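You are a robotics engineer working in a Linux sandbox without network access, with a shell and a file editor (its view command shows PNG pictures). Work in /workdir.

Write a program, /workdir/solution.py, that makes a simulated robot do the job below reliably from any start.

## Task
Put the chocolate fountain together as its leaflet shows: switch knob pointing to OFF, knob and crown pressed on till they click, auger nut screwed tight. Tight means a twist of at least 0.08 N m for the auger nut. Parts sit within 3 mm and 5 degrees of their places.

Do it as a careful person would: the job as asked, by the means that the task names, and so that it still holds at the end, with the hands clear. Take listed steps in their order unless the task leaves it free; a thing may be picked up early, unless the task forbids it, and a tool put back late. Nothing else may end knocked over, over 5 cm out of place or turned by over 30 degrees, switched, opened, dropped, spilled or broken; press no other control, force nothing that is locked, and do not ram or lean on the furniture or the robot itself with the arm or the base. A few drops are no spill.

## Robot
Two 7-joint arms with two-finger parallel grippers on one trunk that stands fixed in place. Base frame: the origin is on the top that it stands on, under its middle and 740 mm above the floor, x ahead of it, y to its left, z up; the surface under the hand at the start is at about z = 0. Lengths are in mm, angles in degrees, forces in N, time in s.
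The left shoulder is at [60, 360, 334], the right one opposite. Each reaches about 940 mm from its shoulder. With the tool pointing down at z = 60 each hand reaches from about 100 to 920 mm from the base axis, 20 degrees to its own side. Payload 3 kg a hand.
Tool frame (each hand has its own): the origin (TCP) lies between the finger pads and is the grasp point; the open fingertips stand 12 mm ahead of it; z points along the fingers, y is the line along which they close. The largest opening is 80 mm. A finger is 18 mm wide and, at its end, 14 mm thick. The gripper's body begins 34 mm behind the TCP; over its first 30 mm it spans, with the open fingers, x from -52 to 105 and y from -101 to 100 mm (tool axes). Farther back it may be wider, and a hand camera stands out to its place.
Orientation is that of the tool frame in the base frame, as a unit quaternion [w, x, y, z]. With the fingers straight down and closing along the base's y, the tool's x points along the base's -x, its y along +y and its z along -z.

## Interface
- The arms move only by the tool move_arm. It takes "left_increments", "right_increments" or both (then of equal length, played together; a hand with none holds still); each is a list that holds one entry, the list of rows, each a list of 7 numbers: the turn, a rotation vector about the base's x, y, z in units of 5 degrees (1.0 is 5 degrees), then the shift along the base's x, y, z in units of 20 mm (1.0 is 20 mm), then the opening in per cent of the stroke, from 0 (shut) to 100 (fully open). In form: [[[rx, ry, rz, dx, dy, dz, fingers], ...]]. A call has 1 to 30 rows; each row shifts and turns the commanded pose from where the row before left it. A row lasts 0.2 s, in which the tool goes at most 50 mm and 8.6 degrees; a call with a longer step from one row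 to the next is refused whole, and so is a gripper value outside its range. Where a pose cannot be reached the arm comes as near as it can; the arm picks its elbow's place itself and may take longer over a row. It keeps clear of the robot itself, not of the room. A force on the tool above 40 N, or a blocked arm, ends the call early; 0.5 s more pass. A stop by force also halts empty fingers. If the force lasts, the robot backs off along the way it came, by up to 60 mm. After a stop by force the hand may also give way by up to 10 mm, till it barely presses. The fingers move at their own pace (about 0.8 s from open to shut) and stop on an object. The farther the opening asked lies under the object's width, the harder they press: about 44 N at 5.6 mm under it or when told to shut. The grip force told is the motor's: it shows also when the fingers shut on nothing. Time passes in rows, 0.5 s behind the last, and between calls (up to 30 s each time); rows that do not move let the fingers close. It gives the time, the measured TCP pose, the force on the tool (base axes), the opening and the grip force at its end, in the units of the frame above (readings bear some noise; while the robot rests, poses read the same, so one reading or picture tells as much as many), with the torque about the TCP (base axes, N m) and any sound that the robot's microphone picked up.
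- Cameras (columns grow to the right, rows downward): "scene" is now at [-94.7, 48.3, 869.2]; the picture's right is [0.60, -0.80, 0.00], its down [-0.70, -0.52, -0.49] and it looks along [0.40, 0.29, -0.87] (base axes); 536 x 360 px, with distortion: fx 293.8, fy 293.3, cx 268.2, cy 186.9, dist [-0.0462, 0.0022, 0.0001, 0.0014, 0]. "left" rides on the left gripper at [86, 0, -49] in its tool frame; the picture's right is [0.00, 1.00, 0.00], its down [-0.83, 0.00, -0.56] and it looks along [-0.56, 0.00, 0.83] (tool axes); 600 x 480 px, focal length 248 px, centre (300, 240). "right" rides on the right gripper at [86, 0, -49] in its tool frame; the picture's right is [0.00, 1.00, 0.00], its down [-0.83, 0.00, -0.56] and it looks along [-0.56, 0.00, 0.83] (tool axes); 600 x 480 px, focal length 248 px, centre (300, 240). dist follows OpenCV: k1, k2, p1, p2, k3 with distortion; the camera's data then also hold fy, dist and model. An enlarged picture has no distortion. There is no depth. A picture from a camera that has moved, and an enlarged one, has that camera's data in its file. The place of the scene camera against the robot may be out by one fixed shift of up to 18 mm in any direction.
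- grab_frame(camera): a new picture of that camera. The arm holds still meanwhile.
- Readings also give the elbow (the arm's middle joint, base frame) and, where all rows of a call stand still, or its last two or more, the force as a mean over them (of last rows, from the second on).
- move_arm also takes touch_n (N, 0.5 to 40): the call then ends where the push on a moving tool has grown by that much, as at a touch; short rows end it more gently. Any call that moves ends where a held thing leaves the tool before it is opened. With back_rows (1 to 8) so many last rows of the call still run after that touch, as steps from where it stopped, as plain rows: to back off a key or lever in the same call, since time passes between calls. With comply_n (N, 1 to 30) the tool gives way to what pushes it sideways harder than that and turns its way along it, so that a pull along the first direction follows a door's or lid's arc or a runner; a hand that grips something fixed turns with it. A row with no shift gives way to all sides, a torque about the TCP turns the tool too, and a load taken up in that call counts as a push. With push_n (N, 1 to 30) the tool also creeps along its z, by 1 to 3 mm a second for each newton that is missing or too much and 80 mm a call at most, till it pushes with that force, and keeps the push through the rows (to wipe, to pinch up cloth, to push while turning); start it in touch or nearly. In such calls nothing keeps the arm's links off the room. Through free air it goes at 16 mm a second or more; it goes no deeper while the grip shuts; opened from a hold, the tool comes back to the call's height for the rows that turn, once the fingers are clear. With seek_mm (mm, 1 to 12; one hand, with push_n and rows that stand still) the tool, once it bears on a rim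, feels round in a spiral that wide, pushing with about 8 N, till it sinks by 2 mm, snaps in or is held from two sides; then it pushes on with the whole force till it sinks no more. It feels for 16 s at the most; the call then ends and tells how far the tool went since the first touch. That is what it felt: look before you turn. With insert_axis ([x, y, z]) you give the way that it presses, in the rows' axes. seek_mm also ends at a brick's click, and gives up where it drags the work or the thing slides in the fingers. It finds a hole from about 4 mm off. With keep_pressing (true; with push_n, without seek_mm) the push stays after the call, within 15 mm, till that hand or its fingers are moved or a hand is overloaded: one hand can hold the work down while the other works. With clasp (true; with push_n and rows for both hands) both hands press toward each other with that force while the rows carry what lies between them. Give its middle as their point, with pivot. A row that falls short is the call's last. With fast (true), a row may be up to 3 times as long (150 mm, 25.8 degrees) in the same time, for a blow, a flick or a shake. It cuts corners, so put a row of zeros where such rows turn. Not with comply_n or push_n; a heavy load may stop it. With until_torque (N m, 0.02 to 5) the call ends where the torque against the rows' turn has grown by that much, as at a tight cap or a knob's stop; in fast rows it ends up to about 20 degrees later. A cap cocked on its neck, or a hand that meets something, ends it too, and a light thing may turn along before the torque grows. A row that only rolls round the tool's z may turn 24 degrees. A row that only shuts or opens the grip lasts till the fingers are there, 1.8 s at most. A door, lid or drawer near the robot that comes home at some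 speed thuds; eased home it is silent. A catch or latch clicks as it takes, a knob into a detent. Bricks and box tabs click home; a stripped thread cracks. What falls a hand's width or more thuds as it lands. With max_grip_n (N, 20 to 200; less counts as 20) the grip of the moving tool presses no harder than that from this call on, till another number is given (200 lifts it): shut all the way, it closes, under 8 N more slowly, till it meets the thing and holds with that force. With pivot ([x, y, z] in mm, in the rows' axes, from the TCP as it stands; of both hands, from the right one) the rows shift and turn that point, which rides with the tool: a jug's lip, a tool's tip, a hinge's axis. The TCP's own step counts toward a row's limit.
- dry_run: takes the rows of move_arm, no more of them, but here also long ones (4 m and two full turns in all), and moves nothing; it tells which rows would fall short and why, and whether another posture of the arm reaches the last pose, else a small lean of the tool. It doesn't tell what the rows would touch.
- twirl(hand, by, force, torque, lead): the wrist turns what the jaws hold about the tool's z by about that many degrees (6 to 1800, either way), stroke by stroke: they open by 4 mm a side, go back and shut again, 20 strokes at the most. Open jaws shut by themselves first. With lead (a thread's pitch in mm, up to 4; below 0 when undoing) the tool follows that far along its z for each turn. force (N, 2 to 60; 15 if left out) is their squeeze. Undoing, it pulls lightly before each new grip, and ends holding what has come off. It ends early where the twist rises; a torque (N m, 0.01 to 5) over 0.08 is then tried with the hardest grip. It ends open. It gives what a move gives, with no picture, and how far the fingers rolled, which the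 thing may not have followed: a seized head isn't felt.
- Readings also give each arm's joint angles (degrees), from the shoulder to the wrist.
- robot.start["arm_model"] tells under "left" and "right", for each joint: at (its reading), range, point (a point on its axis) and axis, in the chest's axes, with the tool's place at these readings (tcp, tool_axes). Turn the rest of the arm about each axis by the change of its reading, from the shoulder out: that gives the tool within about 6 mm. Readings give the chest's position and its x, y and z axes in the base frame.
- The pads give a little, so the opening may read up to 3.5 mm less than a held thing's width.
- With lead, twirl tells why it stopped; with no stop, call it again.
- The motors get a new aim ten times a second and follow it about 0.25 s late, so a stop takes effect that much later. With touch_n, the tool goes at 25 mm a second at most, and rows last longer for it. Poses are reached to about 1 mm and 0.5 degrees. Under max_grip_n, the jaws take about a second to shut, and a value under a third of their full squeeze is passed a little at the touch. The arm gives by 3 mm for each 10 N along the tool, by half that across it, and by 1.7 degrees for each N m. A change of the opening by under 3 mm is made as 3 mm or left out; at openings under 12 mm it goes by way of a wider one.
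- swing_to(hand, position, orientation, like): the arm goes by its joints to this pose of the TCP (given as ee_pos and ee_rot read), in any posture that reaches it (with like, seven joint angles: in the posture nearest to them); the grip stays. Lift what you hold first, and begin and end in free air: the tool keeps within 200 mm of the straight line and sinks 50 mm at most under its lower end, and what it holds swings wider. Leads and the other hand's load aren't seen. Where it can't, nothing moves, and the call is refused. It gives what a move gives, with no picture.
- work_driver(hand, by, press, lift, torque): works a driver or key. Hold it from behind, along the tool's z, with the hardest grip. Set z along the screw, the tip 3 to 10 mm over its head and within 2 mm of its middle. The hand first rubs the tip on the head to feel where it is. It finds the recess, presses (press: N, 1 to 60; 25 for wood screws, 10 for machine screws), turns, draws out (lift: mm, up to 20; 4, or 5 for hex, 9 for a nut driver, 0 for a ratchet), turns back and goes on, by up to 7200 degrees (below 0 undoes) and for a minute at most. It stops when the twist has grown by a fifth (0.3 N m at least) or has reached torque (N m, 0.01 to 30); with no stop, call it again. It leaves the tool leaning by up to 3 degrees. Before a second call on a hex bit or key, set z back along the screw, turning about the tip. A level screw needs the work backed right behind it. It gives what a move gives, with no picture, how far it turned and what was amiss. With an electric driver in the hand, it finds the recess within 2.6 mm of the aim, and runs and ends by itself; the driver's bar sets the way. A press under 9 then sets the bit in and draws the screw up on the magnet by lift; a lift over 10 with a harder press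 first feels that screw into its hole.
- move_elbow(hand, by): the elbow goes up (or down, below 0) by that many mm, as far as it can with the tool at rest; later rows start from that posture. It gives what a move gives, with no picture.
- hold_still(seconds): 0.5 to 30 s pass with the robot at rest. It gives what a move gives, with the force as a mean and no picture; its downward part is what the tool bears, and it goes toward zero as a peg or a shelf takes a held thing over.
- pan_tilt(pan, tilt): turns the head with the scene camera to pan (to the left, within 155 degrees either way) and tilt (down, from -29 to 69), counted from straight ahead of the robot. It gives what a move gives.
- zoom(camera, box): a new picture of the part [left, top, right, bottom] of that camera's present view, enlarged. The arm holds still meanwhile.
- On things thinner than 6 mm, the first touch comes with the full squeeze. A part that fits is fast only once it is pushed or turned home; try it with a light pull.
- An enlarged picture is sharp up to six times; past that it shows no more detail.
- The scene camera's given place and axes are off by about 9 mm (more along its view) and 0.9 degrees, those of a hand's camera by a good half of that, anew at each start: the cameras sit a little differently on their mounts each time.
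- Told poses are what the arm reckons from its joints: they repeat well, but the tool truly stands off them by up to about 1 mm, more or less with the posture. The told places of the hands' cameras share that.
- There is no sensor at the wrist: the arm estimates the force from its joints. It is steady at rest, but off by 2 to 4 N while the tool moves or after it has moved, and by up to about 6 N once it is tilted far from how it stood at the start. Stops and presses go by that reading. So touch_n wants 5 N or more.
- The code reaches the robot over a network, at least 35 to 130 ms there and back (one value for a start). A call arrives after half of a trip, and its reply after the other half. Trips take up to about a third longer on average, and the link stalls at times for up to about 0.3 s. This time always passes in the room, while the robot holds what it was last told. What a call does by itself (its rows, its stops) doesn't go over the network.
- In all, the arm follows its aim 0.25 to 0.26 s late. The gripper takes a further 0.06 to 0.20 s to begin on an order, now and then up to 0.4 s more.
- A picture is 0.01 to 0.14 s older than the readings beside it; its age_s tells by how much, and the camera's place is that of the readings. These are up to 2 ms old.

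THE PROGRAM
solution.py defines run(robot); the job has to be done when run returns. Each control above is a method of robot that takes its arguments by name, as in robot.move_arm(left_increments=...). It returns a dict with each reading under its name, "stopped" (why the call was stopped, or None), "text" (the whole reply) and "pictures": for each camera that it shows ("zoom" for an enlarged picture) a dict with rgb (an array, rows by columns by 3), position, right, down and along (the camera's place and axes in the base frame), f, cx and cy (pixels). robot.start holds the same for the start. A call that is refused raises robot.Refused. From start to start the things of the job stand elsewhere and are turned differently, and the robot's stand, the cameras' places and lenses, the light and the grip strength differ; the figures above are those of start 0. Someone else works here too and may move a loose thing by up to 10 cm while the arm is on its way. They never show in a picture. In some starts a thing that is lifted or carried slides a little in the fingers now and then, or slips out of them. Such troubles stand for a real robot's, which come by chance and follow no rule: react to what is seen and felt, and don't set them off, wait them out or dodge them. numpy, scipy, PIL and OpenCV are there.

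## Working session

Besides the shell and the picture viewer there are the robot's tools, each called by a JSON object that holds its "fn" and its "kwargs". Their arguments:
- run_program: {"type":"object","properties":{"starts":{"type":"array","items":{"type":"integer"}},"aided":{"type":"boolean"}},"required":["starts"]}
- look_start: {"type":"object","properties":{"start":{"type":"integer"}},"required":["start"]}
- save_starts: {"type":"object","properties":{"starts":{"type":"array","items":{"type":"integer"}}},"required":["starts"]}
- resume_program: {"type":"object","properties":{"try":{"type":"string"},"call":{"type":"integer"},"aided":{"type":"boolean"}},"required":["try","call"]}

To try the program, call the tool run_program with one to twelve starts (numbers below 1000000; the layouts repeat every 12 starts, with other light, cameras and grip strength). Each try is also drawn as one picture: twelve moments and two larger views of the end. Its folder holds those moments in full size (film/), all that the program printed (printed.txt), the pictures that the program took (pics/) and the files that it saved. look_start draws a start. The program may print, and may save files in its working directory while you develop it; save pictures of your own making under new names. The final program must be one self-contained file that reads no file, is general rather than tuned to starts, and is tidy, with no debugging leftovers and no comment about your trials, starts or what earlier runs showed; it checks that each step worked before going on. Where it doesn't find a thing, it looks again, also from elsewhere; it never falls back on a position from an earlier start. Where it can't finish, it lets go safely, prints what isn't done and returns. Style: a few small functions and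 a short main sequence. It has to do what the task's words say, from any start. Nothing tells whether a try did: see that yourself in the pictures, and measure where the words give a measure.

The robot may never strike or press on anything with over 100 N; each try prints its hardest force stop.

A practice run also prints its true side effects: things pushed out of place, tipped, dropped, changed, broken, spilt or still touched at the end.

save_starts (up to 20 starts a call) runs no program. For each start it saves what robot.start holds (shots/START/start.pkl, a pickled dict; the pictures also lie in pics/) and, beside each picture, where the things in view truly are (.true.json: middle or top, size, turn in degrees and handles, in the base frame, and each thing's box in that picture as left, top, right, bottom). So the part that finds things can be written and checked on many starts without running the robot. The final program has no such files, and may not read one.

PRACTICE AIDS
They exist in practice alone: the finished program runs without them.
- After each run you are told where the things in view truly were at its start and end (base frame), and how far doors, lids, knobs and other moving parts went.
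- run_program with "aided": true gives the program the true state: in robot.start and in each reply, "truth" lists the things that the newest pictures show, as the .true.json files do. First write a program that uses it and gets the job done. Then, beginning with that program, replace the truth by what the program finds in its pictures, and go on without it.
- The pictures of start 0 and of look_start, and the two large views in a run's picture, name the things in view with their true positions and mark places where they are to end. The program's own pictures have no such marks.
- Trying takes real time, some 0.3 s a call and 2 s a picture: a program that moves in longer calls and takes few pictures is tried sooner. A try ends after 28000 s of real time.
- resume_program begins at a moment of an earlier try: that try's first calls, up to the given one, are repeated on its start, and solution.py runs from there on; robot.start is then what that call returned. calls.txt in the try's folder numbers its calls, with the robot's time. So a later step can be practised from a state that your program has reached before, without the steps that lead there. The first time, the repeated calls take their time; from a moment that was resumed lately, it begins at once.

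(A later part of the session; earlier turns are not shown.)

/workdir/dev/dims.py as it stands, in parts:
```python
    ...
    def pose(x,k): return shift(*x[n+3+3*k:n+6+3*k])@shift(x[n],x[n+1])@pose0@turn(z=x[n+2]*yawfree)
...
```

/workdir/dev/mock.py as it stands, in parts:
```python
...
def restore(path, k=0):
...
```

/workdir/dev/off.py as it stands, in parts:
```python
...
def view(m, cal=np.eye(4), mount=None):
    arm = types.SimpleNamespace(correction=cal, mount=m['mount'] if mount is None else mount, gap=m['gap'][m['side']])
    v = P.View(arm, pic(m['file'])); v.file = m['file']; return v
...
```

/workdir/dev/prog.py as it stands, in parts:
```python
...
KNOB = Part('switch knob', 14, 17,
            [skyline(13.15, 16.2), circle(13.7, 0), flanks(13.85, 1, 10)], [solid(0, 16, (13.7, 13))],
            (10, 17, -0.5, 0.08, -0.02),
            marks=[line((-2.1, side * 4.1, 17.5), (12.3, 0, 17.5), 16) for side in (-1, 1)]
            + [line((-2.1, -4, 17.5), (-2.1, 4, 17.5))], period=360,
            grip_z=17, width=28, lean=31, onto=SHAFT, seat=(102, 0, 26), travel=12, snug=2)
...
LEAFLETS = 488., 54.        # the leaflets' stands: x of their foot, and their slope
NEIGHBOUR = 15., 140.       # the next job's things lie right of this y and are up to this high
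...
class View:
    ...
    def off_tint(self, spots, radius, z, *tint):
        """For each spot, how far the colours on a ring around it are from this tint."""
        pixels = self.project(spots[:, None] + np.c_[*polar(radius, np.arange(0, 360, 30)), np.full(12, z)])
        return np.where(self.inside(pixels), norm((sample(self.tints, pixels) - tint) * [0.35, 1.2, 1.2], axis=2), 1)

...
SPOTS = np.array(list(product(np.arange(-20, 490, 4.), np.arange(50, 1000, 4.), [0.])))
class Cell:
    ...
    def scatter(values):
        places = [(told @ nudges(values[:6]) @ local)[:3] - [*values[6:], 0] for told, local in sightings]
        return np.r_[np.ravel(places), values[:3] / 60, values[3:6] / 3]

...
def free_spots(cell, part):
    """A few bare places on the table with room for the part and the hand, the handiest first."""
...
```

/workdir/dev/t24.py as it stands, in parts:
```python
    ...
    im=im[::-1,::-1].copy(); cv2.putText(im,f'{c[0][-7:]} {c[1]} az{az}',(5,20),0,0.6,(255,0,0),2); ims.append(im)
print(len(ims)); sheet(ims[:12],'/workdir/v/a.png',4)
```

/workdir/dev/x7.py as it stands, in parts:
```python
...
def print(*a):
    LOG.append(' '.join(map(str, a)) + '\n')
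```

```bash
cd /workdir; grep -v "=== check" runs/039_start43/log.txt | cut -c1-210 | tail -42 | head -12; cd dev; cat > t28.py <<'E'
from mock import *
from prog import *
r, c = restore('/workdir/runs/039_start36/ck_switch_knob_held.pkl', 0)
arm = c.left
print(arm.joints, arm.pose[:3,3], {p.name: v[:3,3].round().tolist() for p, v in c.where.items()})
print(free_spots(c, KNOB))
part=KNOB
bare = np.min([view.off_tint(SPOTS, part.radius + 12, 0, 0, 0, 0).max(1) for view in c.views], 0)
room = np.min([c.room(), LEAFLETS[0] - 50 - SPOTS[:, 0], SPOTS[:, 1] - NEIGHBOUR[0] - 100], 0) - part.radius
reach_out = norm(SPOTS[:, :2] - c.left.points[0, :2], axis=1)
import matplotlib; matplotlib.use('Agg'); import matplotlib.pyplot as plt
fig, ax = plt.subplots(1,2,figsize=(10,8))
ax[0].scatter(SPOTS[:,0],SPOTS[:,1],c=bare,vmax=0.6,s=4); ax[1].scatter(SPOTS[:,0],SPOTS[:,1],c=(bare<0.3)*1+2*(room>12)*(reach_out>300),s=4)
plt.savefig('/workdir/v/a.png')
E
python3 t28.py
```

```text
[210] t=318.7 fit#89 large tier at [363.26 489.51  94.91] yaw 59.9 tilt 0.1 moved [-0.07 -0.16  0.47] [-0.25  0.11 -0.  ] share 0.94 (1.0s)
TRUE large tier [364.0, 489.0, 108.0] [95.0, 121.0] yaw -32.0 tilt 0
TRUE medium tier [195.0, 337.0, 13.0] [0.0, 25.0] yaw -87.0 tilt 0
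   survey: {'base': [364, 490], 'medium tier': [191, 336]} missing []
[223] t=340.3 reach [195. 334.  65.] lean 55 q [-78. -44. 113. 161.  41.  76. -38.] plan-q [  91.   55. -111.    3.  -45.  -15.   38.] err 0.3/0.1 (4.1s)
[224] t=340.3 fit#96 medium tier at [194.06 336.41  -0.11] yaw 0.0 tilt 0.0 moved [ 2.58  0.75 -0.11] [0. 0. 0.] share 0.95 (0.7s)
[229] t=346.7 fit#97 medium tier HELD at [197.44 334.87  33.14] yaw 0.8 tilt 8.3 moved [ 3.25 -1.    0.58] [-3.23 -7.61  0.84] share 0.94 (0.3s)
[231] t=354.3 reach [102. 783.  67.] lean 63 q [-99.  46.  21. 101. -19. 101.   5.] plan-q [ 17.  -2. -19.   1.  10.  -3.  -9.] err 0.2/0.2 (11.4s)
[232] t=354.3 fit#98 medium tier HELD at [ 99.5  778.63  36.3 ] yaw 89.8 tilt 1.9 moved [0.21 0.71 0.15] [ 1.78 -0.49 -0.24] share 0.92 (0.3s)
[234] t=358.1 move_arm stopped=stopped in row 6 (left hand): TOUCH z=[101.9, 783.1, 30.6] F=[-1.6, -1.3, 1.6] gap=45.5 {}
   no route to [-85.  15.   0. 146.   2.  26.   4.]
   no route to [-84.  15.  -0. 147.  -3.  26.  -7.]
[ 15.2 -18.1  52.9 168.4  12.7  79.8 -11.2] [112.9 249.2 148.3] {'base': [363.0, 467.0, 0.0], 'switch shaft': [261.0, 469.0, 26.0], 'basin': [386.0, 691.0, 0.0], 'large tier': [401.0, 312.0, 0.0], 'medium tier': [220.0, 312.0, 0.0], 'small tier': [312.0, 196.0, 0.0], 'tower': [232.0, 800.0, 0.0], 'drying stand': [200.0, 649.0, 0.0], 'crown': [405.0, 179.0, 0.0], 'auger nut': [175.0, 554.0, 0.0], 'auger': [200.0, 649.0, 12.0]}
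[array([104., 778.,   0.]), array([ 56., 782.,   0.]), array([144., 750.,   0.]), array([ 80., 738.,   0.]), array([ 80., 822.,   0.])]Traceback (most recent call last):
  File "/workdir/dev/t28.py", line 11, in <module>
    import matplotlib; matplotlib.use('Agg'); import matplotlib.pyplot as plt
    ^^^^^^^^^^^^^^^^^
ModuleNotFoundError: No module named 'matplotlib'
```

```bash
cd /workdir; grep -v "=== check" runs/039_start39/log.txt | cut -c1-200 | sed -n '8,200p' | grep -v "survey\|TRUE"
```

```text
left hand would fall short: row 20 (row 20: the arm would meet the robot's body; short by 28.0 mm and 0.0 degrees; no clear posture reaches the last pose from here; it does with the tool turned by [8.
[39] t=72.5 reach [102. 236.  57.] lean 55 q [  6.  20.  50. 165. -15.  60.  18.] plan-q [ 64.  -9. -53.   0.  22.  -1. -18.] err 0.2/0.0 (5.4s)
[40] t=72.5 fit#24 switch knob at [ 99.4  239.36   0.93] yaw -89.9 tilt 0.0 moved [ 0.04 -0.91  0.93] [0.   0.   5.14] share 1.00 (0.5s)
left hand would fall short: row 12 (row 12: the arm would meet the robot's body; short by 26.0 mm and 0.0 degrees; no clear posture reaches the last pose from here; it does with the tool turned by [8.
[43] t=76.3 reach [102. 236.  58.] lean 55 q [  3.  20.  50. 165. -12.  59.  18.] plan-q [ 65.  -8. -55.   0.  22.  -0. -18.] err 0.3/0.1 (3.7s)
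[44] t=76.3 fit#25 switch knob at [ 99.13 239.33   1.21] yaw -89.8 tilt 0.0 moved [-0.27 -0.03  0.28] [0.  0.  0.1] share 0.98 (0.1s)
[49] t=82.2 fit#26 switch knob HELD at [ 98.74 239.96  36.26] yaw -90.0 tilt 1.5 moved [-1.01  0.06 -1.46] [ 0.36 -1.2  -0.31] share 1.00 (0.1s)
[52] t=91.9 reach [ 87. 823.  62.] lean 55 q [-86.  35. -17. 119.  53.  79.  17.] plan-q [-15.  -1.  15.   1.  -7.  -6.   4.] err 0.5/0.1 (12.1s)
[53] t=91.9 fit#27 switch knob HELD at [ 93.86 818.33  39.56] yaw 116.2 tilt 8.1 moved [ 2.79 -1.75 -0.5 ] [-4.55 -6.58 -3.67] share 0.86 (0.3s)
[55] t=95.6 move_arm stopped=stopped in row 5 (left hand): TOUCH z=[87.1, 822.8, 24.3] F=[1.8, -3.5, 0.3] gap=26.2 {}
Trouble: the left arm cannot reach the place.
[73] t=127.7 reach [ 93. 821.  54.] lean 8 q [-87.  20.   1. 142.  21.  22.  57.] plan-q [-5. -0.  4.  0. -4. -0.  3.] err 0.6/0.2 (5.5s)
[74] t=127.7 fit#38 switch knob at [ 91.22 821.22  -0.65] yaw 118.3 tilt 0.0 moved [-2.24  0.17 -0.65] [0.   0.   0.99] share 0.96 (0.6s)
[76] t=129.4 reach [ 91. 822.  54.] lean 8 q [-86.  20.   0. 141.  21.  22.  58.] plan-q [-6. -0.  5.  0. -4. -1.  3.] err 0.3/0.2 (1.5s)
[77] t=129.4 fit#39 switch knob at [ 90.85 821.33  -0.9 ] yaw 118.3 tilt 0.0 moved [-0.36  0.11 -0.25] [0.   0.   0.05] share 0.95 (0.2s)
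[82] t=135.5 fit#40 switch knob HELD at [ 90.45 820.54  37.23] yaw 118.0 tilt 1.6 moved [-0.02  1.15  1.08] [ 0.92  1.44 -0.61] share 0.96 (0.1s)
[84] t=138.1 reach [ 87. 821.  57.] lean 10 q [-89.  20.   2. 141.  23.  23.  57.] plan-q [-4.  0.  4.  0. -3. -1.  3.] err 0.4/0.2 (3.4s)
[85] t=138.1 fit#41 switch knob HELD at [ 87.35 820.55  40.51] yaw 120.7 tilt 1.4 moved [ 0.17 -0.03  0.07] [-0.67 -0.86  0.66] share 0.96 (0.3s)
[93] t=154.1 reach [ 88. 821.  56.] lean 19 q [-90.  20.   2. 142. -63.  19. -59.] plan-q [ 23.   1. -22.   2.  13.  -6.  -8.] err 0.3/0.3 (10.4s)
[94] t=154.1 fit#42 switch knob at [ 87.8  820.39  -0.12] yaw 120.6 tilt 0.0 moved [-0.2  -1.61 -0.12] [0.   0.   0.65] share 0.95 (1.2s)
[96] t=156.3 reach [ 88. 820.  55.] lean 19 q [-90.  20.   2. 142. -62.  20. -58.] plan-q [ 23.   1. -22.   2.  12.  -6.  -8.] err 0.4/0.1 (1.8s)
[97] t=156.3 fit#43 switch knob at [ 88.05 820.29   0.05] yaw 120.6 tilt 0.0 moved [ 0.25 -0.1   0.16] [ 0.    0.   -0.02] share 0.94 (0.7s)
[102] t=162.5 fit#44 switch knob HELD at [ 88.5  819.74  37.11] yaw 120.0 tilt 1.8 moved [-0.02 -1.07 -0.53] [-0.8  -1.51 -0.55] share 0.93 (0.8s)
[104] t=167.8 reach [306. 496.  95.] lean 20 q [-62.  -4.  35. 164.   1.  40.  -5.] plan-q [ 33.   1. -34.  -0.  -4.   0.   3.] err 0.5/0.2 (7.8s)
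[105] t=167.8 fit#45 switch shaft at [283.36 484.04  25.87] yaw 173.1 tilt 0.0 moved [ 0.34 -0.56 -0.13] [0. 0. 0.] share 0.99 (0.5s)
[107] t=169.3 fit#46 switch knob HELD at [282.78 484.01  49.29] yaw 173.1 tilt 0.5 moved [-0.05 -0.03  0.08] [0.09 0.58 0.05] share 0.94 (0.7s)
   fed switch knob [0.41 0.27 3.16] [ 0.  -0.8  1.2]
[113] t=177.0 move_arm stopped=None z=[283.9, 485.3, 44.7] F=[2.3, -1.6, 8.5] gap=26.9 {'heard': 'snap'}
[117] t=181.1 fit#47 switch knob at [284.23 484.64  24.61] yaw 173.3 tilt 2.4 moved [ 0.87  0.6  -1.25] [ 1.65 -1.17  0.26] share 0.92 (0.7s)
[129] t=202.3 reach [384. 473. 119.] lean 8 q [-79.  -9.  63. 161.  17.  33.  -8.] plan-q [ 60.   5. -63.   0. -16.  -2.  11.] err 0.6/0.1 (2.5s)
[130] t=202.3 fit#57 base at [384.93 473.5   -0.55] yaw 174.2 tilt 0.0 moved [ 1.55  0.88 -0.55] [0.   0.   0.89] share 0.95 (0.3s)
[132] t=205.8 reach [385. 473. 116.] lean 0 q [-68.  -9.  54. 166.  21.  21. -40.] plan-q [ 49.   3. -54.   1. -21.  -1.  14.] err 0.5/0.1 (3.0s)
[133] t=205.8 fit#58 base at [385.02 473.45  -0.31] yaw 173.7 tilt 0.0 moved [ 0.09 -0.05  0.24] [ 0.    0.   -0.42] share 0.99 (1.2s)
[136] t=210.3 reach [387. 688.  82.] lean 8 q [-75.  19.  28. 138. -21.  34.  -4.] plan-q [ 31.  -3. -29.   1.  17.  -2. -11.] err 0.3/0.1 (2.6s)
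[137] t=210.3 fit#59 basin at [385.98 689.24  -0.47] yaw -155.3 tilt 0.0 moved [-0.72  1.82 -0.47] [  0.     0.   120.07] share 0.97 (2.2s)
[139] t=213.0 reach [386. 690.  81.] lean 8 q [-75.  19.  28. 138. -21.  34.  -4.] plan-q [ 31.  -3. -28.   1.  16.  -2. -12.] err 0.3/0.2 (1.9s)
[140] t=213.0 fit#60 basin at [385.74 689.46  -0.52] yaw -155.4 tilt 0.0 moved [-0.24  0.22 -0.05] [ 0.    0.   -0.03] share 0.96 (1.8s)
[145] t=221.8 fit#61 basin HELD at [385.51 688.13  62.38] yaw -155.1 tilt 0.3 moved [ 0.2  -1.15 -0.09] [ 0.2  -0.51  0.53] share 0.89 (1.2s)
[147] t=225.1 reach [386. 474. 135.] lean 9 q [-60. -10.  45. 161.   7.  35. -29.] plan-q [ 41.   3. -44.   0. -13.  -0.   9.] err 0.3/0.1 (3.8s)
[149] t=226.5 fit#62 basin HELD at [385.14 473.89  92.39] yaw 173.9 tilt 0.4 moved [-0.07 -0.01 -0.04] [-0.02  0.22  0.03] share 0.93 (1.3s)
   fed basin [-0.12 -0.07  0.45] [-0.3 -1.  -1.1]
[154] t=234.0 fit#63 basin at [384.92 473.54  51.19] yaw 173.7 tilt 0.1 moved [-0.1   0.09 -0.5 ] [-0.09  0.39 -0.08] share 0.94 (1.2s)
[166] t=255.1 reach [178. 639. 185.] lean 19 q [-70. -19.   9. 162.  -9.  54. -27.] plan-q [ 7.  0. -7. -0. -3.  1.  2.] err 0.5/0.1 (1.8s)
[167] t=255.1 fit#72 auger at [174.3  641.84  11.62] yaw -59.3 tilt 0.0 moved [-2.24  3.09 -0.38] [  0.     0.   -59.35] share 0.79 (0.9s)
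[169] t=257.8 reach [175. 642. 185.] lean 19 q [-74. -17.   7. 159.  -0.  57.  -6.] plan-q [ 6.  0. -7.  0. -2. -0.  2.] err 0.3/0.1 (2.1s)
[170] t=257.8 fit#73 auger at [174.56 641.61  11.49] yaw -59.4 tilt 0.0 moved [ 0.25 -0.24 -0.14] [ 0.    0.   -0.01] share 0.86 (1.7s)
[175] t=264.9 fit#74 auger HELD at [175.46 642.24  55.93] yaw -62.0 tilt 0.3 moved [ 1.61  1.15 -5.33] [-0.4   0.   -2.52] share 0.67 (1.0s)
[177] t=268.6 reach [404. 483. 246.] lean 19 q [-50. -16.  29. 145.   9.  68.  -2.] plan-q [ 30.   2. -30.   0.  -7.  -1.   7.] err 0.6/0.2 (4.4s)
[178] t=268.6 fit#75 basin at [385.21 473.47  51.15] yaw 173.8 tilt 0.0 moved [ 0.29 -0.07 -0.85] [0.   0.   0.07] share 0.96 (0.8s)
[180] t=270.5 fit#76 auger HELD at [384.27 473.77  90.9 ] yaw -95.5 tilt 0.3 moved [ 0.05  0.03 -0.52] [0.16 0.13 0.88] share 0.70 (0.3s)
[182] t=274.2 move_arm stopped=stopped in row 7 (left hand): TOUCH z=[383.4, 474.1, 201.6] F=[0.1, 0.9, 2.2] gap=9.2 {}
Trouble: the auger does not go on.
[186] t=278.8 reach [403. 483. 245.] lean 18 q [-48. -16.  28. 145.   9.  68.  -2.] plan-q [ 28.   2. -28.  -0.  -7.  -0.   6.] err 0.6/0.1 (2.7s)
[187] t=278.8 fit#77 basin at [385.15 473.15  51.1 ] yaw 173.7 tilt 0.0 moved [-0.06 -0.32 -0.05] [ 0.    0.   -0.01] share 0.96 (1.3s)
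[189] t=280.8 fit#78 auger HELD at [383.1  471.83  98.35] yaw -94.8 tilt 0.3 moved [-1.91 -1.19  6.58] [ 0.02 -0.08  1.41] share 0.89 (0.9s)
   fed auger [ 0.75 -0.14  1.32] [ 0.1 -1.1  1. ]
[194] t=287.3 fit#79 auger at [385.04 472.61  65.76] yaw -95.7 tilt 0.2 moved [-0.11 -0.55  0.66] [-0.09  0.12  0.43] share 0.81 (0.4s)
[206] t=308.4 reach [134. 730. 167.] lean 0 q [-63. -11. -17. 160.  -6.  31. -93.] plan-q [-16.   0.  17.   0.   6.  -0.  -4.] err 0.3/0.2 (2.5s)
[207] t=308.4 fit#88 tower at [132.87 729.74  -0.19] yaw -93.4 tilt 0.0 moved [-0.89 -0.8  -0.19] [  -0.     -0.   -120.08] share 0.91 (1.6s)
[209] t=310.9 reach [133. 729. 167.] lean 0 q [-63. -12. -17. 160.  -6.  31. -92.] plan-q [-16.   1.  17.   0.   6.  -0.  -5.] err 0.4/0.2 (2.4s)
[210] t=310.9 fit#89 tower at [132.75 729.91  -0.19] yaw -93.4 tilt 0.0 moved [-0.12  0.17  0.  ] [ 0.    0.   -0.07] share 0.92 (1.4s)
[215] t=318.6 fit#90 tower HELD at [133.41 728.52  48.44] yaw -93.1 tilt 0.4 moved [ 0.04 -0.66  0.17] [ 0.14 -0.25  0.37] share 0.92 (0.9s)
[217] t=323.6 reach [366. 422. 355.] lean 0 q [ -18.  -45.    6.  155.    4.   70. -127.] plan-q [ 2.  0. -2. -0. -1.  0.  1.] err 0.3/0.3 (7.3s)
[218] t=323.6 fit#91 basin at [385.24 473.09  50.87] yaw 173.7 tilt 0.0 moved [ 0.09 -0.06 -0.23] [ 0.    0.   -0.05] share 0.96 (0.3s)
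[220] t=326.0 fit#92 tower HELD at [386.32 471.95 211.92] yaw 173.4 tilt 0.2 moved [-0.07  0.11  0.1 ] [-0.05  0.03 -0.21] share 0.91 (0.5s)
   fed tower [-0.24  0.24  1.21] [-1.  -0.1  1. ]
[226] t=342.0 fit#93 tower at [385.39 472.33  54.38] yaw 173.4 tilt 0.1 moved [ 0.15 -0.76  0.52] [ 0.1  -0.08  0.01] share 0.90 (0.6s)
[238] t=364.1 reach [400. 306.  64.] lean 0 q [-30.   9.  31. 164. -27.  10.  88.] plan-q [ 39.  -2. -31.   1.  27.  -2. -19.] err 0.5/0.2 (4.1s)
[239] t=364.1 fit#101 large tier at [401.1  309.35  -0.59] yaw 0.0 tilt 0.0 moved [ 0.83  2.31 -0.59] [0. 0. 0.] share 0.83 (0.4s)
[244] t=370.6 fit#102 large tier HELD at [401.34 310.15  33.  ] yaw 0.2 tilt 3.6 moved [ 1.06  1.11 -0.37] [ 3.32 -1.54  0.01] share 0.53 (0.3s)
Trouble: the large tier is not in the fingers as it was gripped.
[247] t=376.1 reach [428. 530. 267.] lean 0 q [-47. -21.  22. 150.  10.  51.  21.] plan-q [ 25.   1. -25.   0. -11.  -1.   9.] err 0.2/0.1 (5.5s)
[248] t=376.1 fit#103 tower at [385.51 472.68  55.47] yaw 173.4 tilt 0.0 moved [0.12 0.35 0.47] [0. 0. 0.] share 0.86 (0.6s)
[250] t=378.6 fit#104 large tier HELD at [385.5  473.87 212.53] yaw -6.9 tilt 2.9 moved [ 1.2   0.97 -0.28] [ 2.46 -1.84 -0.01] share 0.58 (0.8s)
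Trouble: the large tier is not in the fingers as it was gripped.
[253] t=382.1 reach [452. 501. 268.] lean 0 q [-38. -19.  18. 148.   8.  50.  -2.] plan-q [ 18.   1. -18.   0.  -8.  -0.   6.] err 0.6/0.2 (2.3s)
[254] t=382.1 fit#105 tower at [385.59 472.62  55.67] yaw 173.4 tilt 0.0 moved [ 0.09 -0.07  0.2 ] [0. 0. 0.] share 0.83 (0.4s)
[256] t=384.7 fit#106 large tier HELD at [386.9  472.55 213.55] yaw -36.5 tilt 3.0 moved [ 1.46  0.17 -0.23] [ 1.49 -2.62  0.02] share 0.60 (0.3s)
Trouble: the large tier is not in the fingers as it was gripped.
[259] t=387.9 reach [452. 501. 268.] lean 0 q [-38. -19.  18. 148.   7.  50.  -2.] plan-q [ 19.   1. -19.   0.  -8.  -0.   6.] err 0.2/0.1 (3.0s)
[260] t=387.9 fit#107 tower at [385.47 472.61  55.75] yaw 173.4 tilt 0.0 moved [-0.13 -0.01  0.08] [0. 0. 0.] share 0.81 (0.3s)
[262] t=390.6 fit#108 large tier HELD at [386.27 473.06 212.72] yaw -36.6 tilt 2.8 moved [ 1.37  0.09 -0.17] [ 1.43 -2.64  0.01] share 0.58 (0.5s)
Trouble: the large tier is not in the fingers as it was gripped.
Not done: large tier, medium tier, small tier, crown, auger nut
t 395.2 calls 264
```

```bash
cd /workdir/dev; cat show.py off.py bench.py; python3 show.py 039_start39 a.png 2 1 74 78 101 102
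```

```text
"""python3 dev/show.py RUN out.png cols scale fit#... : overlays of fits"""
from off import *
BY = {p.name: p for p in vars(P).values() if isinstance(p, P.Part)}
def getfit(run, i):
    M = pickle.load(open(run + '/meta.pkl', 'rb')); f = M['fits'][i]; m = load(run)[f['k']]
    v = view(m); v.camera = f['camera']; v.tool = f['tool']
    return v, BY[f['part']], f, {BY[k]: x for k, x in f['scene'].items()}
if __name__ == '__main__':
    run = glob.glob('/workdir/runs/' + sys.argv[1] + '*')[0]; ims = []
    for a in sys.argv[5:]:
        v, part, f, scene = getfit(run, int(a.rstrip('r')))
        ims.append(draw(v, [] if a.endswith('r') else [(part, f['out'], [*part.edges, *part.marks])], scene, float(sys.argv[4])))
    sheet(ims, '/workdir/v/' + sys.argv[2], int(sys.argv[3]))
import pickle, json, glob, sys, time, types, os, numpy as np, cv2
sys.path.insert(0, '/workdir/dev')
import prog as P
from prog import shift, turn, apply, inv, norm
from PIL import Image
from scipy.spatial.transform import Rotation
np.set_printoptions(precision=2, suppress=True, linewidth=190)
def pic(png):
    d = json.load(open(png[:-4] + '.json')); d['rgb'] = np.array(Image.open(png).convert('RGB')); return d
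def load(run, cal=None):
    """views of a run"""
    meta = pickle.load(open(run + '/meta.pkl', 'rb'))
    files = [f for f in sorted(glob.glob(run + '/pics/*.png')) if '/000_' not in f]
    extra = {}
    if isinstance(meta, dict): extra, meta = meta, meta['meta']
    files = files[len(files) - len(meta):]
    out = []
    for f, m in zip(files, meta):
        side = m['side']
        if 'mount' in extra: mount = extra['mount'][side]
        else:
            c = P.camera_pose(pic(run + f'/pics/000_{side}.png'))
            k = int(run.split('start')[-1])
            mount = None
        out.append(dict(m, file=f, mount=mount))
    return out
def view(m, cal=np.eye(4), mount=None):
    arm = types.SimpleNamespace(correction=cal, mount=m['mount'] if mount is None else mount, gap=m['gap'][m['side']])
    v = P.View(arm, pic(m['file'])); v.file = m['file']; return v
NAMES = {'base': 'fountain base', 'basin': 'steel basin'}
def true_pose(T, part):
    t = T[NAMES.get(part.name, part.name)]; x, y, z = t['centre']
    if part is P.BASE: return shift(x, y) @ turn(z=t['yaw'] - 90) @ shift(-27.5)
    return shift(x, y, t['foot_top_z'][0]) @ turn(z=t['yaw'] - 90) @ shift(9. * (part is P.TOWER))
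def truths(ms):
    T = {}
    for m in ms:
        for t in m['truth'] or []: T[t['name']] = t
    return T
def draw(v, items, scene={}, scale=1):
    im = pic(v.file)['rgb'].copy(); im = cv2.resize(im, None, fx=scale, fy=scale, interpolation=cv2.INTER_CUBIC)
    for part, pose, edges in items:
        pts, _ = v.outline(part, pose, edges, scene)
        for u in (v.project(apply(pose, pts)) + 0.5) * scale - 0.5:
            cv2.circle(im, tuple((u * 16).round().astype(int).tolist()), 16, (0, 255, 0), -1, cv2.LINE_AA, 4)
    return im[::-1, ::-1]
def sheet(ims, path, cols):
    ims = list(ims) + [np.zeros_like(ims[0])] * (-len(ims) % cols)
    Image.fromarray(np.vstack([np.hstack(ims[i:i + cols]) for i in range(0, len(ims), cols)])).save(path)
RUNS = ['/workdir/runs/009_start0'] + sorted(glob.glob('/workdir/runs/010_*'))
def survey_run(run):
    ms = load(run)
    mount = inv(shift(325, 480, 325) @ P.pointing_down(0, -20)) @ P.camera_pose(pic(ms[1]['file']))
    for m in ms: m['mount'] = mount
    return ms
"""python3 bench.py PARTS [held|free|all] [perturb] : repeats recorded close-up fits and compares with the truth"""
from show import *
from multiprocessing import Pool
import functools
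RUNS = [r for r in sorted(glob.glob('/workdir/runs/0*')) if os.path.exists(r + '/meta.pkl') and int(r.split('/')[-1][:3]) >= 28]
@functools.lru_cache(4)
def meta(run): return pickle.load(open(run + '/meta.pkl', 'rb')), load(run)
def truth_of(m, name):
    t = m['truth'] or []
    for x in (t['things'] if isinstance(t, dict) else t):
        if x['name'] == NAMES.get(name, name): return x
def cases(names, kind='all'):
    for run in RUNS:
        M, ms = meta(run)
        if not isinstance(M, dict): continue
        for i, f in enumerate(M['fits']):
            held = f['pivot'][2, 2] < 0
            if any(f['part'] == n or f['part'].startswith(n + ' ') and n != 'auger' or f['part'].endswith(' ' + n) for n in names) and ms[f['k']]['key'] == 'zoom' and kind in ('all', 'held' if held else 'free') and max(f['ranges'][:3]) < 20:
                yield run, i
def get(run, i):
    M, ms = meta(run); f = M['fits'][i]; m = ms[f['k']]
    v = view(m); v.camera = f['camera']; v.tool = f['tool']
    return v, BY[f['part']], f, {BY[k]: x for k, x in f['scene'].items()}, truth_of(m, f['part'])
def error(part, out, t):
    if t is None: return None
    c = apply(out, np.array([[0, 0, part.height / 2]]))[0]
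    yaw = P.yaw_of(out); e = c - t['centre']; dy = 0
    if part is P.AUGER: dy = (yaw - t['yaw'] + 180) % 360 - 180
    if part is P.KNOB or part is P.BASE: dy = (yaw - t['yaw'] + 90 + 180) % 360 - 180
    if part in (P.BASIN, P.TOWER): dy = (yaw - t['yaw'] - 30 + 60) % 120 - 60
    if part is P.TOWER: e[:2] += P.polar(8.5, t['yaw'] + 90)
    if part is P.BASE: e[:2] += P.polar(27.5, yaw)
    return np.r_[e, dy, P.tilt_of(out) - t['tilt']]
HELD = None
def one(a):
    run, i, seed = a
    v, part, f, scene, t = get(run, i); pose = f['pose']; ranges, leeway = f['ranges'], f['leeway']
    held = f['pivot'][2, 2] < 0
    if held and hasattr(P, 'SLIDE'): ranges, leeway = P.SLIDE
    if seed:
        rng = np.random.default_rng(seed * 1000 + i)
        pose = pose @ f['pivot'] @ P.nudges(rng.uniform(-.5, .5, 6) * np.minimum(ranges, [99] * 5 + [6])) @ inv(f['pivot'])
    t0 = time.time(); out, share = P.fit(v, part, pose, ranges, leeway, scene, f['pivot'])
    return run.split('/')[-1], i, part.name, held, error(part, out, t), share, time.time() - t0, out
if __name__ == '__main__':
    cv2.setNumThreads(1)
    C = [(r, i, s) for r, i in cases(sys.argv[1].split(','), sys.argv[2] if len(sys.argv) > 2 else 'all') for s in range(int(sys.argv[3]) + 1 if len(sys.argv) > 3 else 1)]
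    R = Pool(2).map(one, C, 8)
    for key in sorted({(r[2], r[3]) for r in R}):
        rs = [r for r in R if (r[2], r[3]) == key]; E = np.array([r[4] for r in rs if r[4] is not None]); S = np.array([r[5] for r in rs])
        print(key, len(rs), 'share min/5%/med', S.min().round(2), np.percentile(S, 5).round(2), np.median(S).round(2), 'time', np.mean([r[6] for r in rs]).round(2), *(('med', np.median(E, 0), 'sd', E.std(0)) if len(E) else ()))
        bad = [r for r in rs if r[5] < 0.62 or r[4] is not None and (np.abs(r[4] - np.median(E, 0)) > [1.7, 1.7, 1.7, 3.5, 1.7]).any()]
        for r in bad[:12]: print('     ', r[0], r[1], r[4], round(r[5], 2))
        if len(bad) > 12: print('      ...', len(bad))
```

View /workdir/v/a.png

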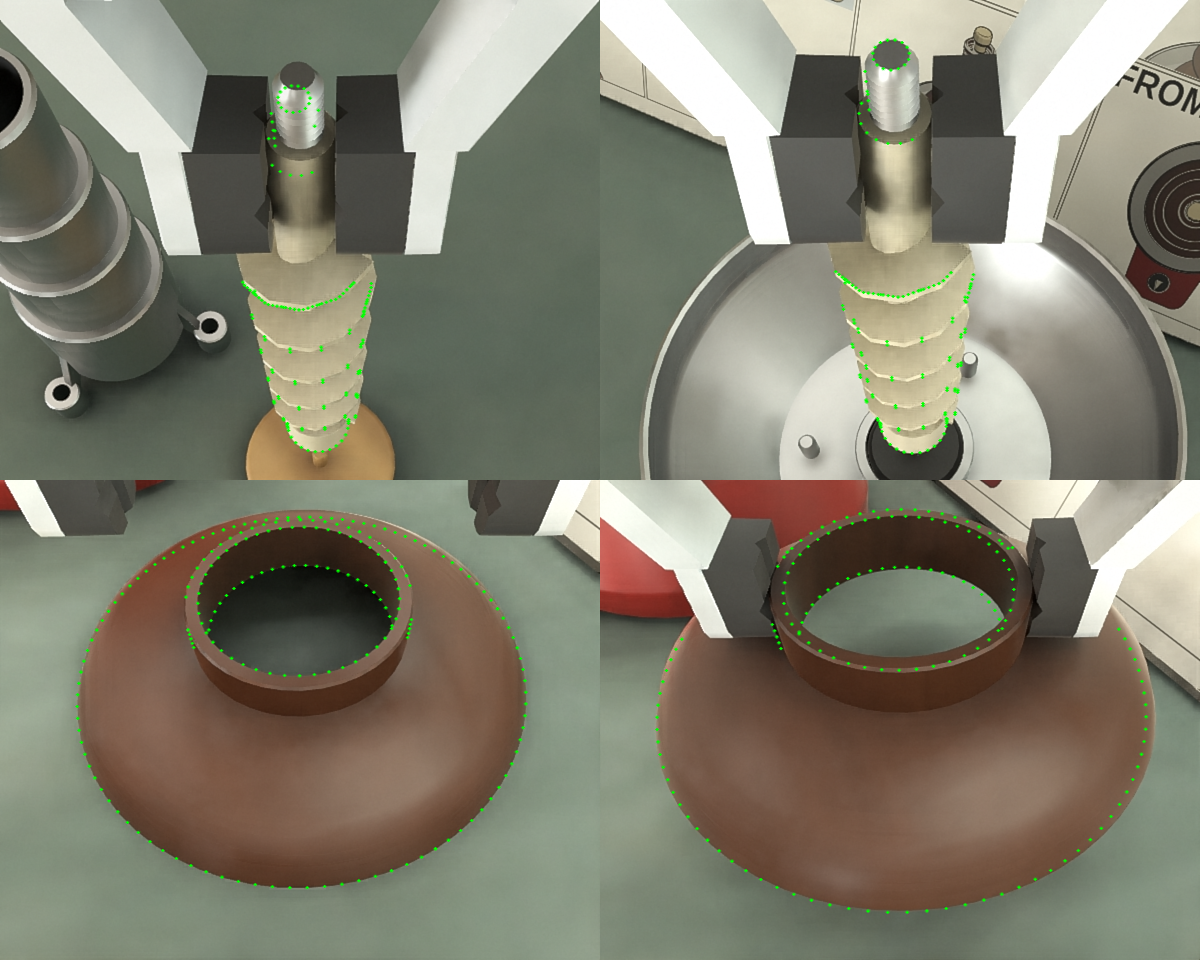

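```bash
cd /workdir; for r in 37 42 44 47; do echo "== $r"; grep -v "=== check\|survey\|reach \[" runs/039_start$r/log.txt | cut -c1-200 | grep -B5 -A1 "Trouble" | head -42; done
```

```text
== 37
TRUE switch knob [170.0, 248.0, 9.0] [0.0, 17.0] yaw 8.0 tilt 0
[39] t=71.8 fit#24 switch knob at [171.47 248.7    0.12] yaw -82.2 tilt 0.0 moved [ 2.09 -0.14  0.12] [0.   0.   2.53] share 0.95 (0.3s)
[42] t=75.0 fit#25 switch knob at [171.32 248.76   0.61] yaw -82.2 tilt 0.0 moved [-0.16  0.06  0.49] [0.   0.   0.02] share 0.95 (0.1s)
[47] t=80.7 fit#26 switch knob HELD at [172.13 248.99  36.81] yaw -82.8 tilt 0.3 moved [ 0.92  0.03 -0.8 ] [-0.28 -0.02 -0.58] share 0.95 (0.2s)
[49] t=87.5 move_arm stopped=stopped in row 24 (left hand): the held thing left the tool z=[105.6, 779.7, 62.3] F=[-0.6, 0.6, -1.0] gap=0.0 {}
Trouble: the switch knob slipped out of the fingers.
TRUE switch knob [157.0, 786.0, 9.0] [0.0, 17.0] yaw 76.0 tilt 0
--
[373] t=578.7 twirl stopped=the jaws are shut, and hold nothing z=[369.6, 484.3, 227.5] F=[-1.4, -0.1, 0.9] gap=0.0 {'fingers rolled': 0.0, 'strokes': 0}
[374] t=580.7 twirl stopped=the jaws are shut, and hold nothing z=[369.6, 484.3, 227.5] F=[-1.5, -0.1, 0.9] gap=0.0 {'fingers rolled': 0.0, 'strokes': 0}
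[375] t=582.8 twirl stopped=the jaws are shut, and hold nothing z=[369.6, 484.3, 227.5] F=[-1.5, -0.1, 0.9] gap=0.0 {'fingers rolled': 0.0, 'strokes': 0}
[378] t=585.3 fit#142 auger nut at [372.45 480.64 184.83] yaw -132.8 tilt 2.1 moved [-0.14  1.38 -7.72] [-0.06 -0.2   0.01] share 0.40 (0.1s)
TRUE auger nut [367.0, 472.0, 203.0] [185.0, 220.0] yaw -75.0 tilt 77
Trouble: the auger nut is not where it was expected.
TRUE auger nut [367.0, 472.0, 203.0] [185.0, 220.0] yaw -75.0 tilt 77
[393] t=603.9 fit#146 auger nut at [475.31 647.95  -0.35] yaw 0.0 tilt 0.0 moved [-4.    0.6  -0.35] [0. 0. 0.] share 0.12 (0.1s)
Trouble: the auger nut is not where it was expected.
TRUE auger nut [367.0, 472.0, 203.0] [185.0, 220.0] yaw -75.0 tilt 77
[408] t=623.4 fit#150 auger nut at [475.29 657.94   0.22] yaw 0.0 tilt 0.0 moved [-4.35  8.58  0.22] [0. 0. 0.] share 0.19 (0.1s)
Trouble: the auger nut is not where it was expected.
TRUE auger nut [367.0, 472.0, 203.0] [185.0, 220.0] yaw -75.0 tilt 77
[423] t=641.2 fit#154 auger nut at [439.23 247.45  -0.18] yaw 0.0 tilt 0.0 moved [-3.4   7.07 -0.18] [0. 0. 0.] share 0.13 (0.1s)
Trouble: the auger nut is not where it was expected.
Not done: auger nut
== 42
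[212] t=325.0 fit#89 large tier at [381.06 479.43  95.61] yaw -3.3 tilt 0.8 moved [-0.08  0.57 -0.96] [ 0.91 -0.29  0.  ] share 0.90 (0.2s)
TRUE large tier [381.0, 480.0, 108.0] [95.0, 121.0] yaw -94.0 tilt 0
TRUE medium tier [261.0, 298.0, 13.0] [0.0, 25.0] yaw -89.0 tilt 0
[226] t=345.8 fit#96 medium tier at [260.91 297.6    0.12] yaw 0.0 tilt 0.0 moved [ 0.38 -0.35  0.12] [0. 0. 0.] share 0.88 (0.3s)
[231] t=352.5 fit#97 medium tier HELD at [259.08 298.34  28.37] yaw -0.7 tilt 4.5 moved [-2.43  1.09 -5.38] [-1.21 -4.66 -0.62] share 0.48 (0.2s)
Trouble: the medium tier is not in the fingers as it was gripped.
[235] t=357.8 fit#98 tower at [380.97 479.58  56.74] yaw 56.5 tilt 0.0 moved [-0.17  0.72  0.17] [0. 0. 0.] share 0.55 (0.2s)
Trouble: the tower is not where it was expected.
[239] t=360.8 fit#99 tower at [380.84 480.    56.49] yaw 56.5 tilt 0.0 moved [-0.3   1.14 -0.09] [0. 0. 0.] share 0.41 (0.2s)
Trouble: the tower is not where it was expected.
[243] t=363.8 fit#100 tower at [380.89 479.73  56.52] yaw 56.5 tilt 0.0 moved [-0.25  0.87 -0.06] [0. 0. 0.] share 0.53 (0.2s)
Trouble: the tower is not where it was expected.
Not done: medium tier, small tier, crown, auger nut
== 44
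   fed auger [ 0.19 -0.01  1.08] [ 0.2 -0.2  0.5]
[164] t=235.3 fit#65 auger at [357.23 477.16  66.21] yaw -179.4 tilt 0.0 moved [-0.17 -0.47  0.06] [-0.1  -0.04  0.67] share 0.85 (0.8s)
TRUE auger [358.0, 477.0, 133.0] [66.0, 200.0] yaw -179.0 tilt 0
TRUE tower [202.0, 754.0, 65.0] [0.0, 130.0] yaw -71.0 tilt 0
[177] t=254.9 fit#74 tower at [213.08 743.72   2.79] yaw -3.1 tilt 0.0 moved [17.79 -8.68  2.79] [  0.    0.  -81.4] share 0.16 (2.8s)
Trouble: the tower is not where it was expected.
TRUE tower [254.0, 705.0, 65.0] [0.0, 130.0] yaw -59.0 tilt 0
--
[232] t=339.6 fit#98 tower at [357.2  478.65  55.11] yaw -60.0 tilt 0.0 moved [-0.06  0.45  0.11] [0. 0. 0.] share 0.77 (0.3s)
[234] t=342.0 fit#99 large tier HELD at [357.15 479.34 213.24] yaw 59.9 tilt 0.1 moved [-0.01  0.    0.01] [ 0.05 -0.06 -0.01] share 0.88 (0.3s)
   fed large tier [-0.06  0.5  42.47] [1.2 0.3 1.6]
[239] t=351.6 fit#100 large tier at [356.99 475.22 100.95] yaw 59.9 tilt 1.7 moved [-0.21 -3.43  5.84] [ 0.6  -1.27 -0.  ] share 0.48 (0.6s)
TRUE large tier [358.0, 477.0, 123.0] [98.0, 149.0] yaw -34.0 tilt 9
Trouble: the large tier is not where it was expected.
TRUE large tier [358.0, 477.0, 123.0] [98.0, 149.0] yaw -34.0 tilt 9
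Trouble: the large tier is not to be seen.
TRUE large tier [358.0, 477.0, 123.0] [98.0, 149.0] yaw -34.0 tilt 9
Trouble: the large tier is not to be seen.
TRUE large tier [358.0, 477.0, 123.0] [98.0, 149.0] yaw -34.0 tilt 9
Trouble: the large tier is not to be seen.
Not done: large tier, medium tier, small tier, crown, auger nut
== 47
TRUE basin [383.0, 481.0, 74.0] [52.0, 96.0] yaw -88.0 tilt 0
TRUE auger [147.0, 621.0, 79.0] [12.0, 146.0] yaw -42.0 tilt 0
[134] t=200.6 fit#58 auger at [146.75 620.41  12.6 ] yaw -42.0 tilt 0.0 moved [1.71 0.67 0.6 ] [  0.     0.   -41.96] share 0.86 (3.0s)
[137] t=203.8 fit#59 auger at [146.81 620.28  12.66] yaw -41.9 tilt 0.0 moved [ 0.06 -0.13  0.06] [0.  0.  0.1] share 0.84 (2.1s)
[142] t=211.2 fit#60 auger HELD at [147.65 622.06  54.47] yaw -40.1 tilt 3.6 moved [ 1.6   1.67 -7.6 ] [ 3.04 -1.83  1.81] share 0.51 (0.4s)
Trouble: the auger is not in the fingers as it was gripped.
[146] t=216.1 fit#61 basin at [381.62 480.15  51.37] yaw 61.5 tilt 0.0 moved [-0.08 -0.35 -0.63] [ 0.    0.   -0.02] share 1.00 (1.3s)
[148] t=218.0 fit#62 auger HELD at [379.63 479.41 100.04] yaw -88.1 tilt 1.0 moved [-1.69 -1.02  7.74] [-0.02 -1.03  0.35] share 0.62 (0.7s)
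[150] t=221.9 move_arm stopped=stopped in row 7 (left hand): TOUCH z=[385.8, 481.4, 188.7] F=[0.5, 1.1, 1.0] gap=9.1 {}
Trouble: the auger does not go on.
[155] t=226.0 fit#63 basin at [381.59 479.98  51.46] yaw 61.5 tilt 0.0 moved [-0.03 -0.17  0.08] [0. 0. 0.] share 1.00 (0.8s)
[157] t=227.9 fit#64 auger HELD at [380.67 480.51  91.28] yaw -87.1 tilt 0.5 moved [-0.24 -0.45 -0.98] [-0.27  0.36  1.52] share 0.66 (0.4s)
[159] t=230.9 move_arm stopped=stopped in row 4 (left hand): TOUCH z=[387.9, 481.7, 201.6] F=[1.4, 1.5, 0.8] gap=9.1 {}
Trouble: the auger does not go on.
[164] t=234.7 fit#65 basin at [381.6  479.95  51.32] yaw 61.5 tilt 0.0 moved [ 0.02 -0.03 -0.13] [ 0.    0.   -0.04] share 1.00 (0.9s)
[166] t=236.6 fit#66 auger HELD at [378.72 479.3   91.28] yaw -84.0 tilt 2.1 moved [-2.99 -0.99 -0.97] [-0.45  1.9   4.18] share 0.65 (1.5s)
[168] t=240.4 move_arm stopped=stopped in row 7 (left hand): TOUCH z=[385.0, 481.0, 188.7] F=[0.0, 0.8, 1.3] gap=9.1 {}
Trouble: the auger does not go on.
Not done: auger, tower, large tier, medium tier, small tier, crown, auger nut
```

```bash
cd /workdir; grep -v "=== check\|survey" runs/039_start37/log.txt | cut -c1-220 | grep -A22 "TRUE auger nut" | head -30; cd dev; python3 show.py 039_start42 a.png 2 1 96 97 98 99;  python3 show.py 039_start47 b.png 2 1 60 62 64 66
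```

```text
TRUE auger nut [185.0, 471.0, 12.0] [0.0, 24.0] yaw -77.0 tilt 0
[339] t=494.6 reach [184. 476.  63.] lean 55 q [-21.  15. -41. 163.  39.  65.  -5.] plan-q [-29.  -4.  26.   1.  -7.  -4.   6.] err 0.4/0.1 (3.9s)
[340] t=494.6 fit#135 auger nut at [185.26 470.77   2.86] yaw 0.0 tilt 0.0 moved [ 0.93 -0.64  2.86] [0. 0. 0.] share 0.82 (0.1s)
[345] t=500.4 fit#136 auger nut HELD at [186.32 469.07  35.89] yaw -0.4 tilt 5.4 moved [ 0.07 -1.05 -3.25] [-5.   -0.39 -0.16] share 0.77 (0.1s)
[347] t=503.8 reach [358. 660.  70.] lean 50 q [-16.  38. -28. 113.   9.  83. -16.] plan-q [-28.  -4.  29.  -0. -15.  -0.  12.] err 0.3/0.2 (4.5s)
[348] t=503.8 fit#137 auger nut HELD at [353.26 655.71  36.42] yaw -59.5 tilt 16.1 moved [-3.23 -2.27 -2.93] [-9.78 13.08  0.3 ] share 0.81 (0.1s)
[355] t=514.0 reach [356. 658.  60.] lean 0 q [-13.  17. -26. 150.  26.  16. -19.] plan-q [-32.  -2.  26.   1. -26.  -2.  19.] err 0.4/0.2 (2.6s)
[356] t=514.0 fit#138 auger nut at [364.38 662.06  -0.06] yaw -60.0 tilt 0.0 moved [ 8.38  4.06 -0.06] [0. 0. 0.] share 0.90 (0.1s)
[361] t=520.0 fit#139 auger nut HELD at [367.63 664.36  30.32] yaw -60.0 tilt 2.9 moved [ 3.01  3.09 -4.75] [-2.28  1.92  0.01] share 0.68 (0.1s)
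[363] t=526.4 reach [375. 461. 267.] lean 3 q [ -2. -36. -18. 162. -10.  54. -88.] plan-q [-19.   2.  20.   0.  15.  -1. -11.] err 0.6/0.1 (8.9s)
[364] t=526.4 fit#140 auger at [372.59 479.26  67.56] yaw -92.3 tilt 0.0 moved [0.9  0.53 1.56] [0. 0. 0.] share 0.89 (0.1s)
[366] t=528.0 fit#141 auger nut HELD at [371.96 482.67 216.63] yaw 177.8 tilt 1.1 moved [-0.11  2.54  2.31] [-0.68 -0.61  0.02] share 0.63 (0.1s)
   fed auger nut [-0.03 -0.42  7.53] [-0.1  0.8  0.5]
[369] t=532.6 move_arm stopped=stopped in row 7 (left hand): TOUCH z=[372.0, 481.9, 224.2] F=[-0.8, 0.3, 1.0] gap=21.7 {}
[370] t=553.0 twirl stopped=the grip shut on nothing z=[372.1, 480.9, 223.7] F=[-1.5, -0.2, 0.1] gap=15.6 {'fingers rolled': 130.0, 'strokes': 2}
[371] t=574.6 twirl stopped=the grip shut on nothing z=[369.6, 484.3, 227.5] F=[-1.5, -0.1, 1.1] gap=0.0 {'fingers rolled': 180.0, 'strokes': 2}
[372] t=576.6 twirl stopped=the jaws are shut, and hold nothing z=[369.6, 484.3, 227.5] F=[-1.4, -0.2, 1.0] gap=0.0 {'fingers rolled': 0.0, 'strokes': 0}
[373] t=578.7 twirl stopped=the jaws are shut, and hold nothing z=[369.6, 484.3, 227.5] F=[-1.4, -0.1, 0.9] gap=0.0 {'fingers rolled': 0.0, 'strokes': 0}
[374] t=580.7 twirl stopped=the jaws are shut, and hold nothing z=[369.6, 484.3, 227.5] F=[-1.5, -0.1, 0.9] gap=0.0 {'fingers rolled': 0.0, 'strokes': 0}
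[375] t=582.8 twirl stopped=the jaws are shut, and hold nothing z=[369.6, 484.3, 227.5] F=[-1.5, -0.1, 0.9] gap=0.0 {'fingers rolled': 0.0, 'strokes': 0}
[378] t=585.3 fit#142 auger nut at [372.45 480.64 184.83] yaw -132.8 tilt 2.1 moved [-0.14  1.38 -7.72] [-0.06 -0.2   0.01] share 0.40 (0.1s)
TRUE auger nut [367.0, 472.0, 203.0] [185.0, 220.0] yaw -75.0 tilt 77
Trouble: the auger nut is not where it was expected.
TRUE auger nut [367.0, 472.0, 203.0] [185.0, 220.0] yaw -75.0 tilt 77
[392] t=603.9 reach [479. 648.  60.] lean 0 q [-26.  23.  -7. 135.   8.  22. -40.] plan-q [-8. -0.  7.  0. -8. -0.  5.] err 0.4/0.2 (3.3s)
[393] t=603.9 fit#146 auger nut at [475.31 647.95  -0.35] yaw 0.0 tilt 0.0 moved [-4.    0.6  -0.35] [0. 0. 0.] share 0.12 (0.1s)
Trouble: the auger nut is not where it was expected.
TRUE auger nut [367.0, 472.0, 203.0] [185.0, 220.0] yaw -75.0 tilt 77
[407] t=623.4 reach [480. 650.  60.] lean 0 q [-31.  23.  -3. 134.   4.  22. -37.] plan-q [-3. -0.  3.  0. -4. -0.  3.] err 0.4/0.2 (3.0s)
[408] t=623.4 fit#150 auger nut at [475.29 657.94   0.22] yaw 0.0 tilt 0.0 moved [-4.35  8.58  0.22] [0. 0. 0.] share 0.19 (0.1s)
```

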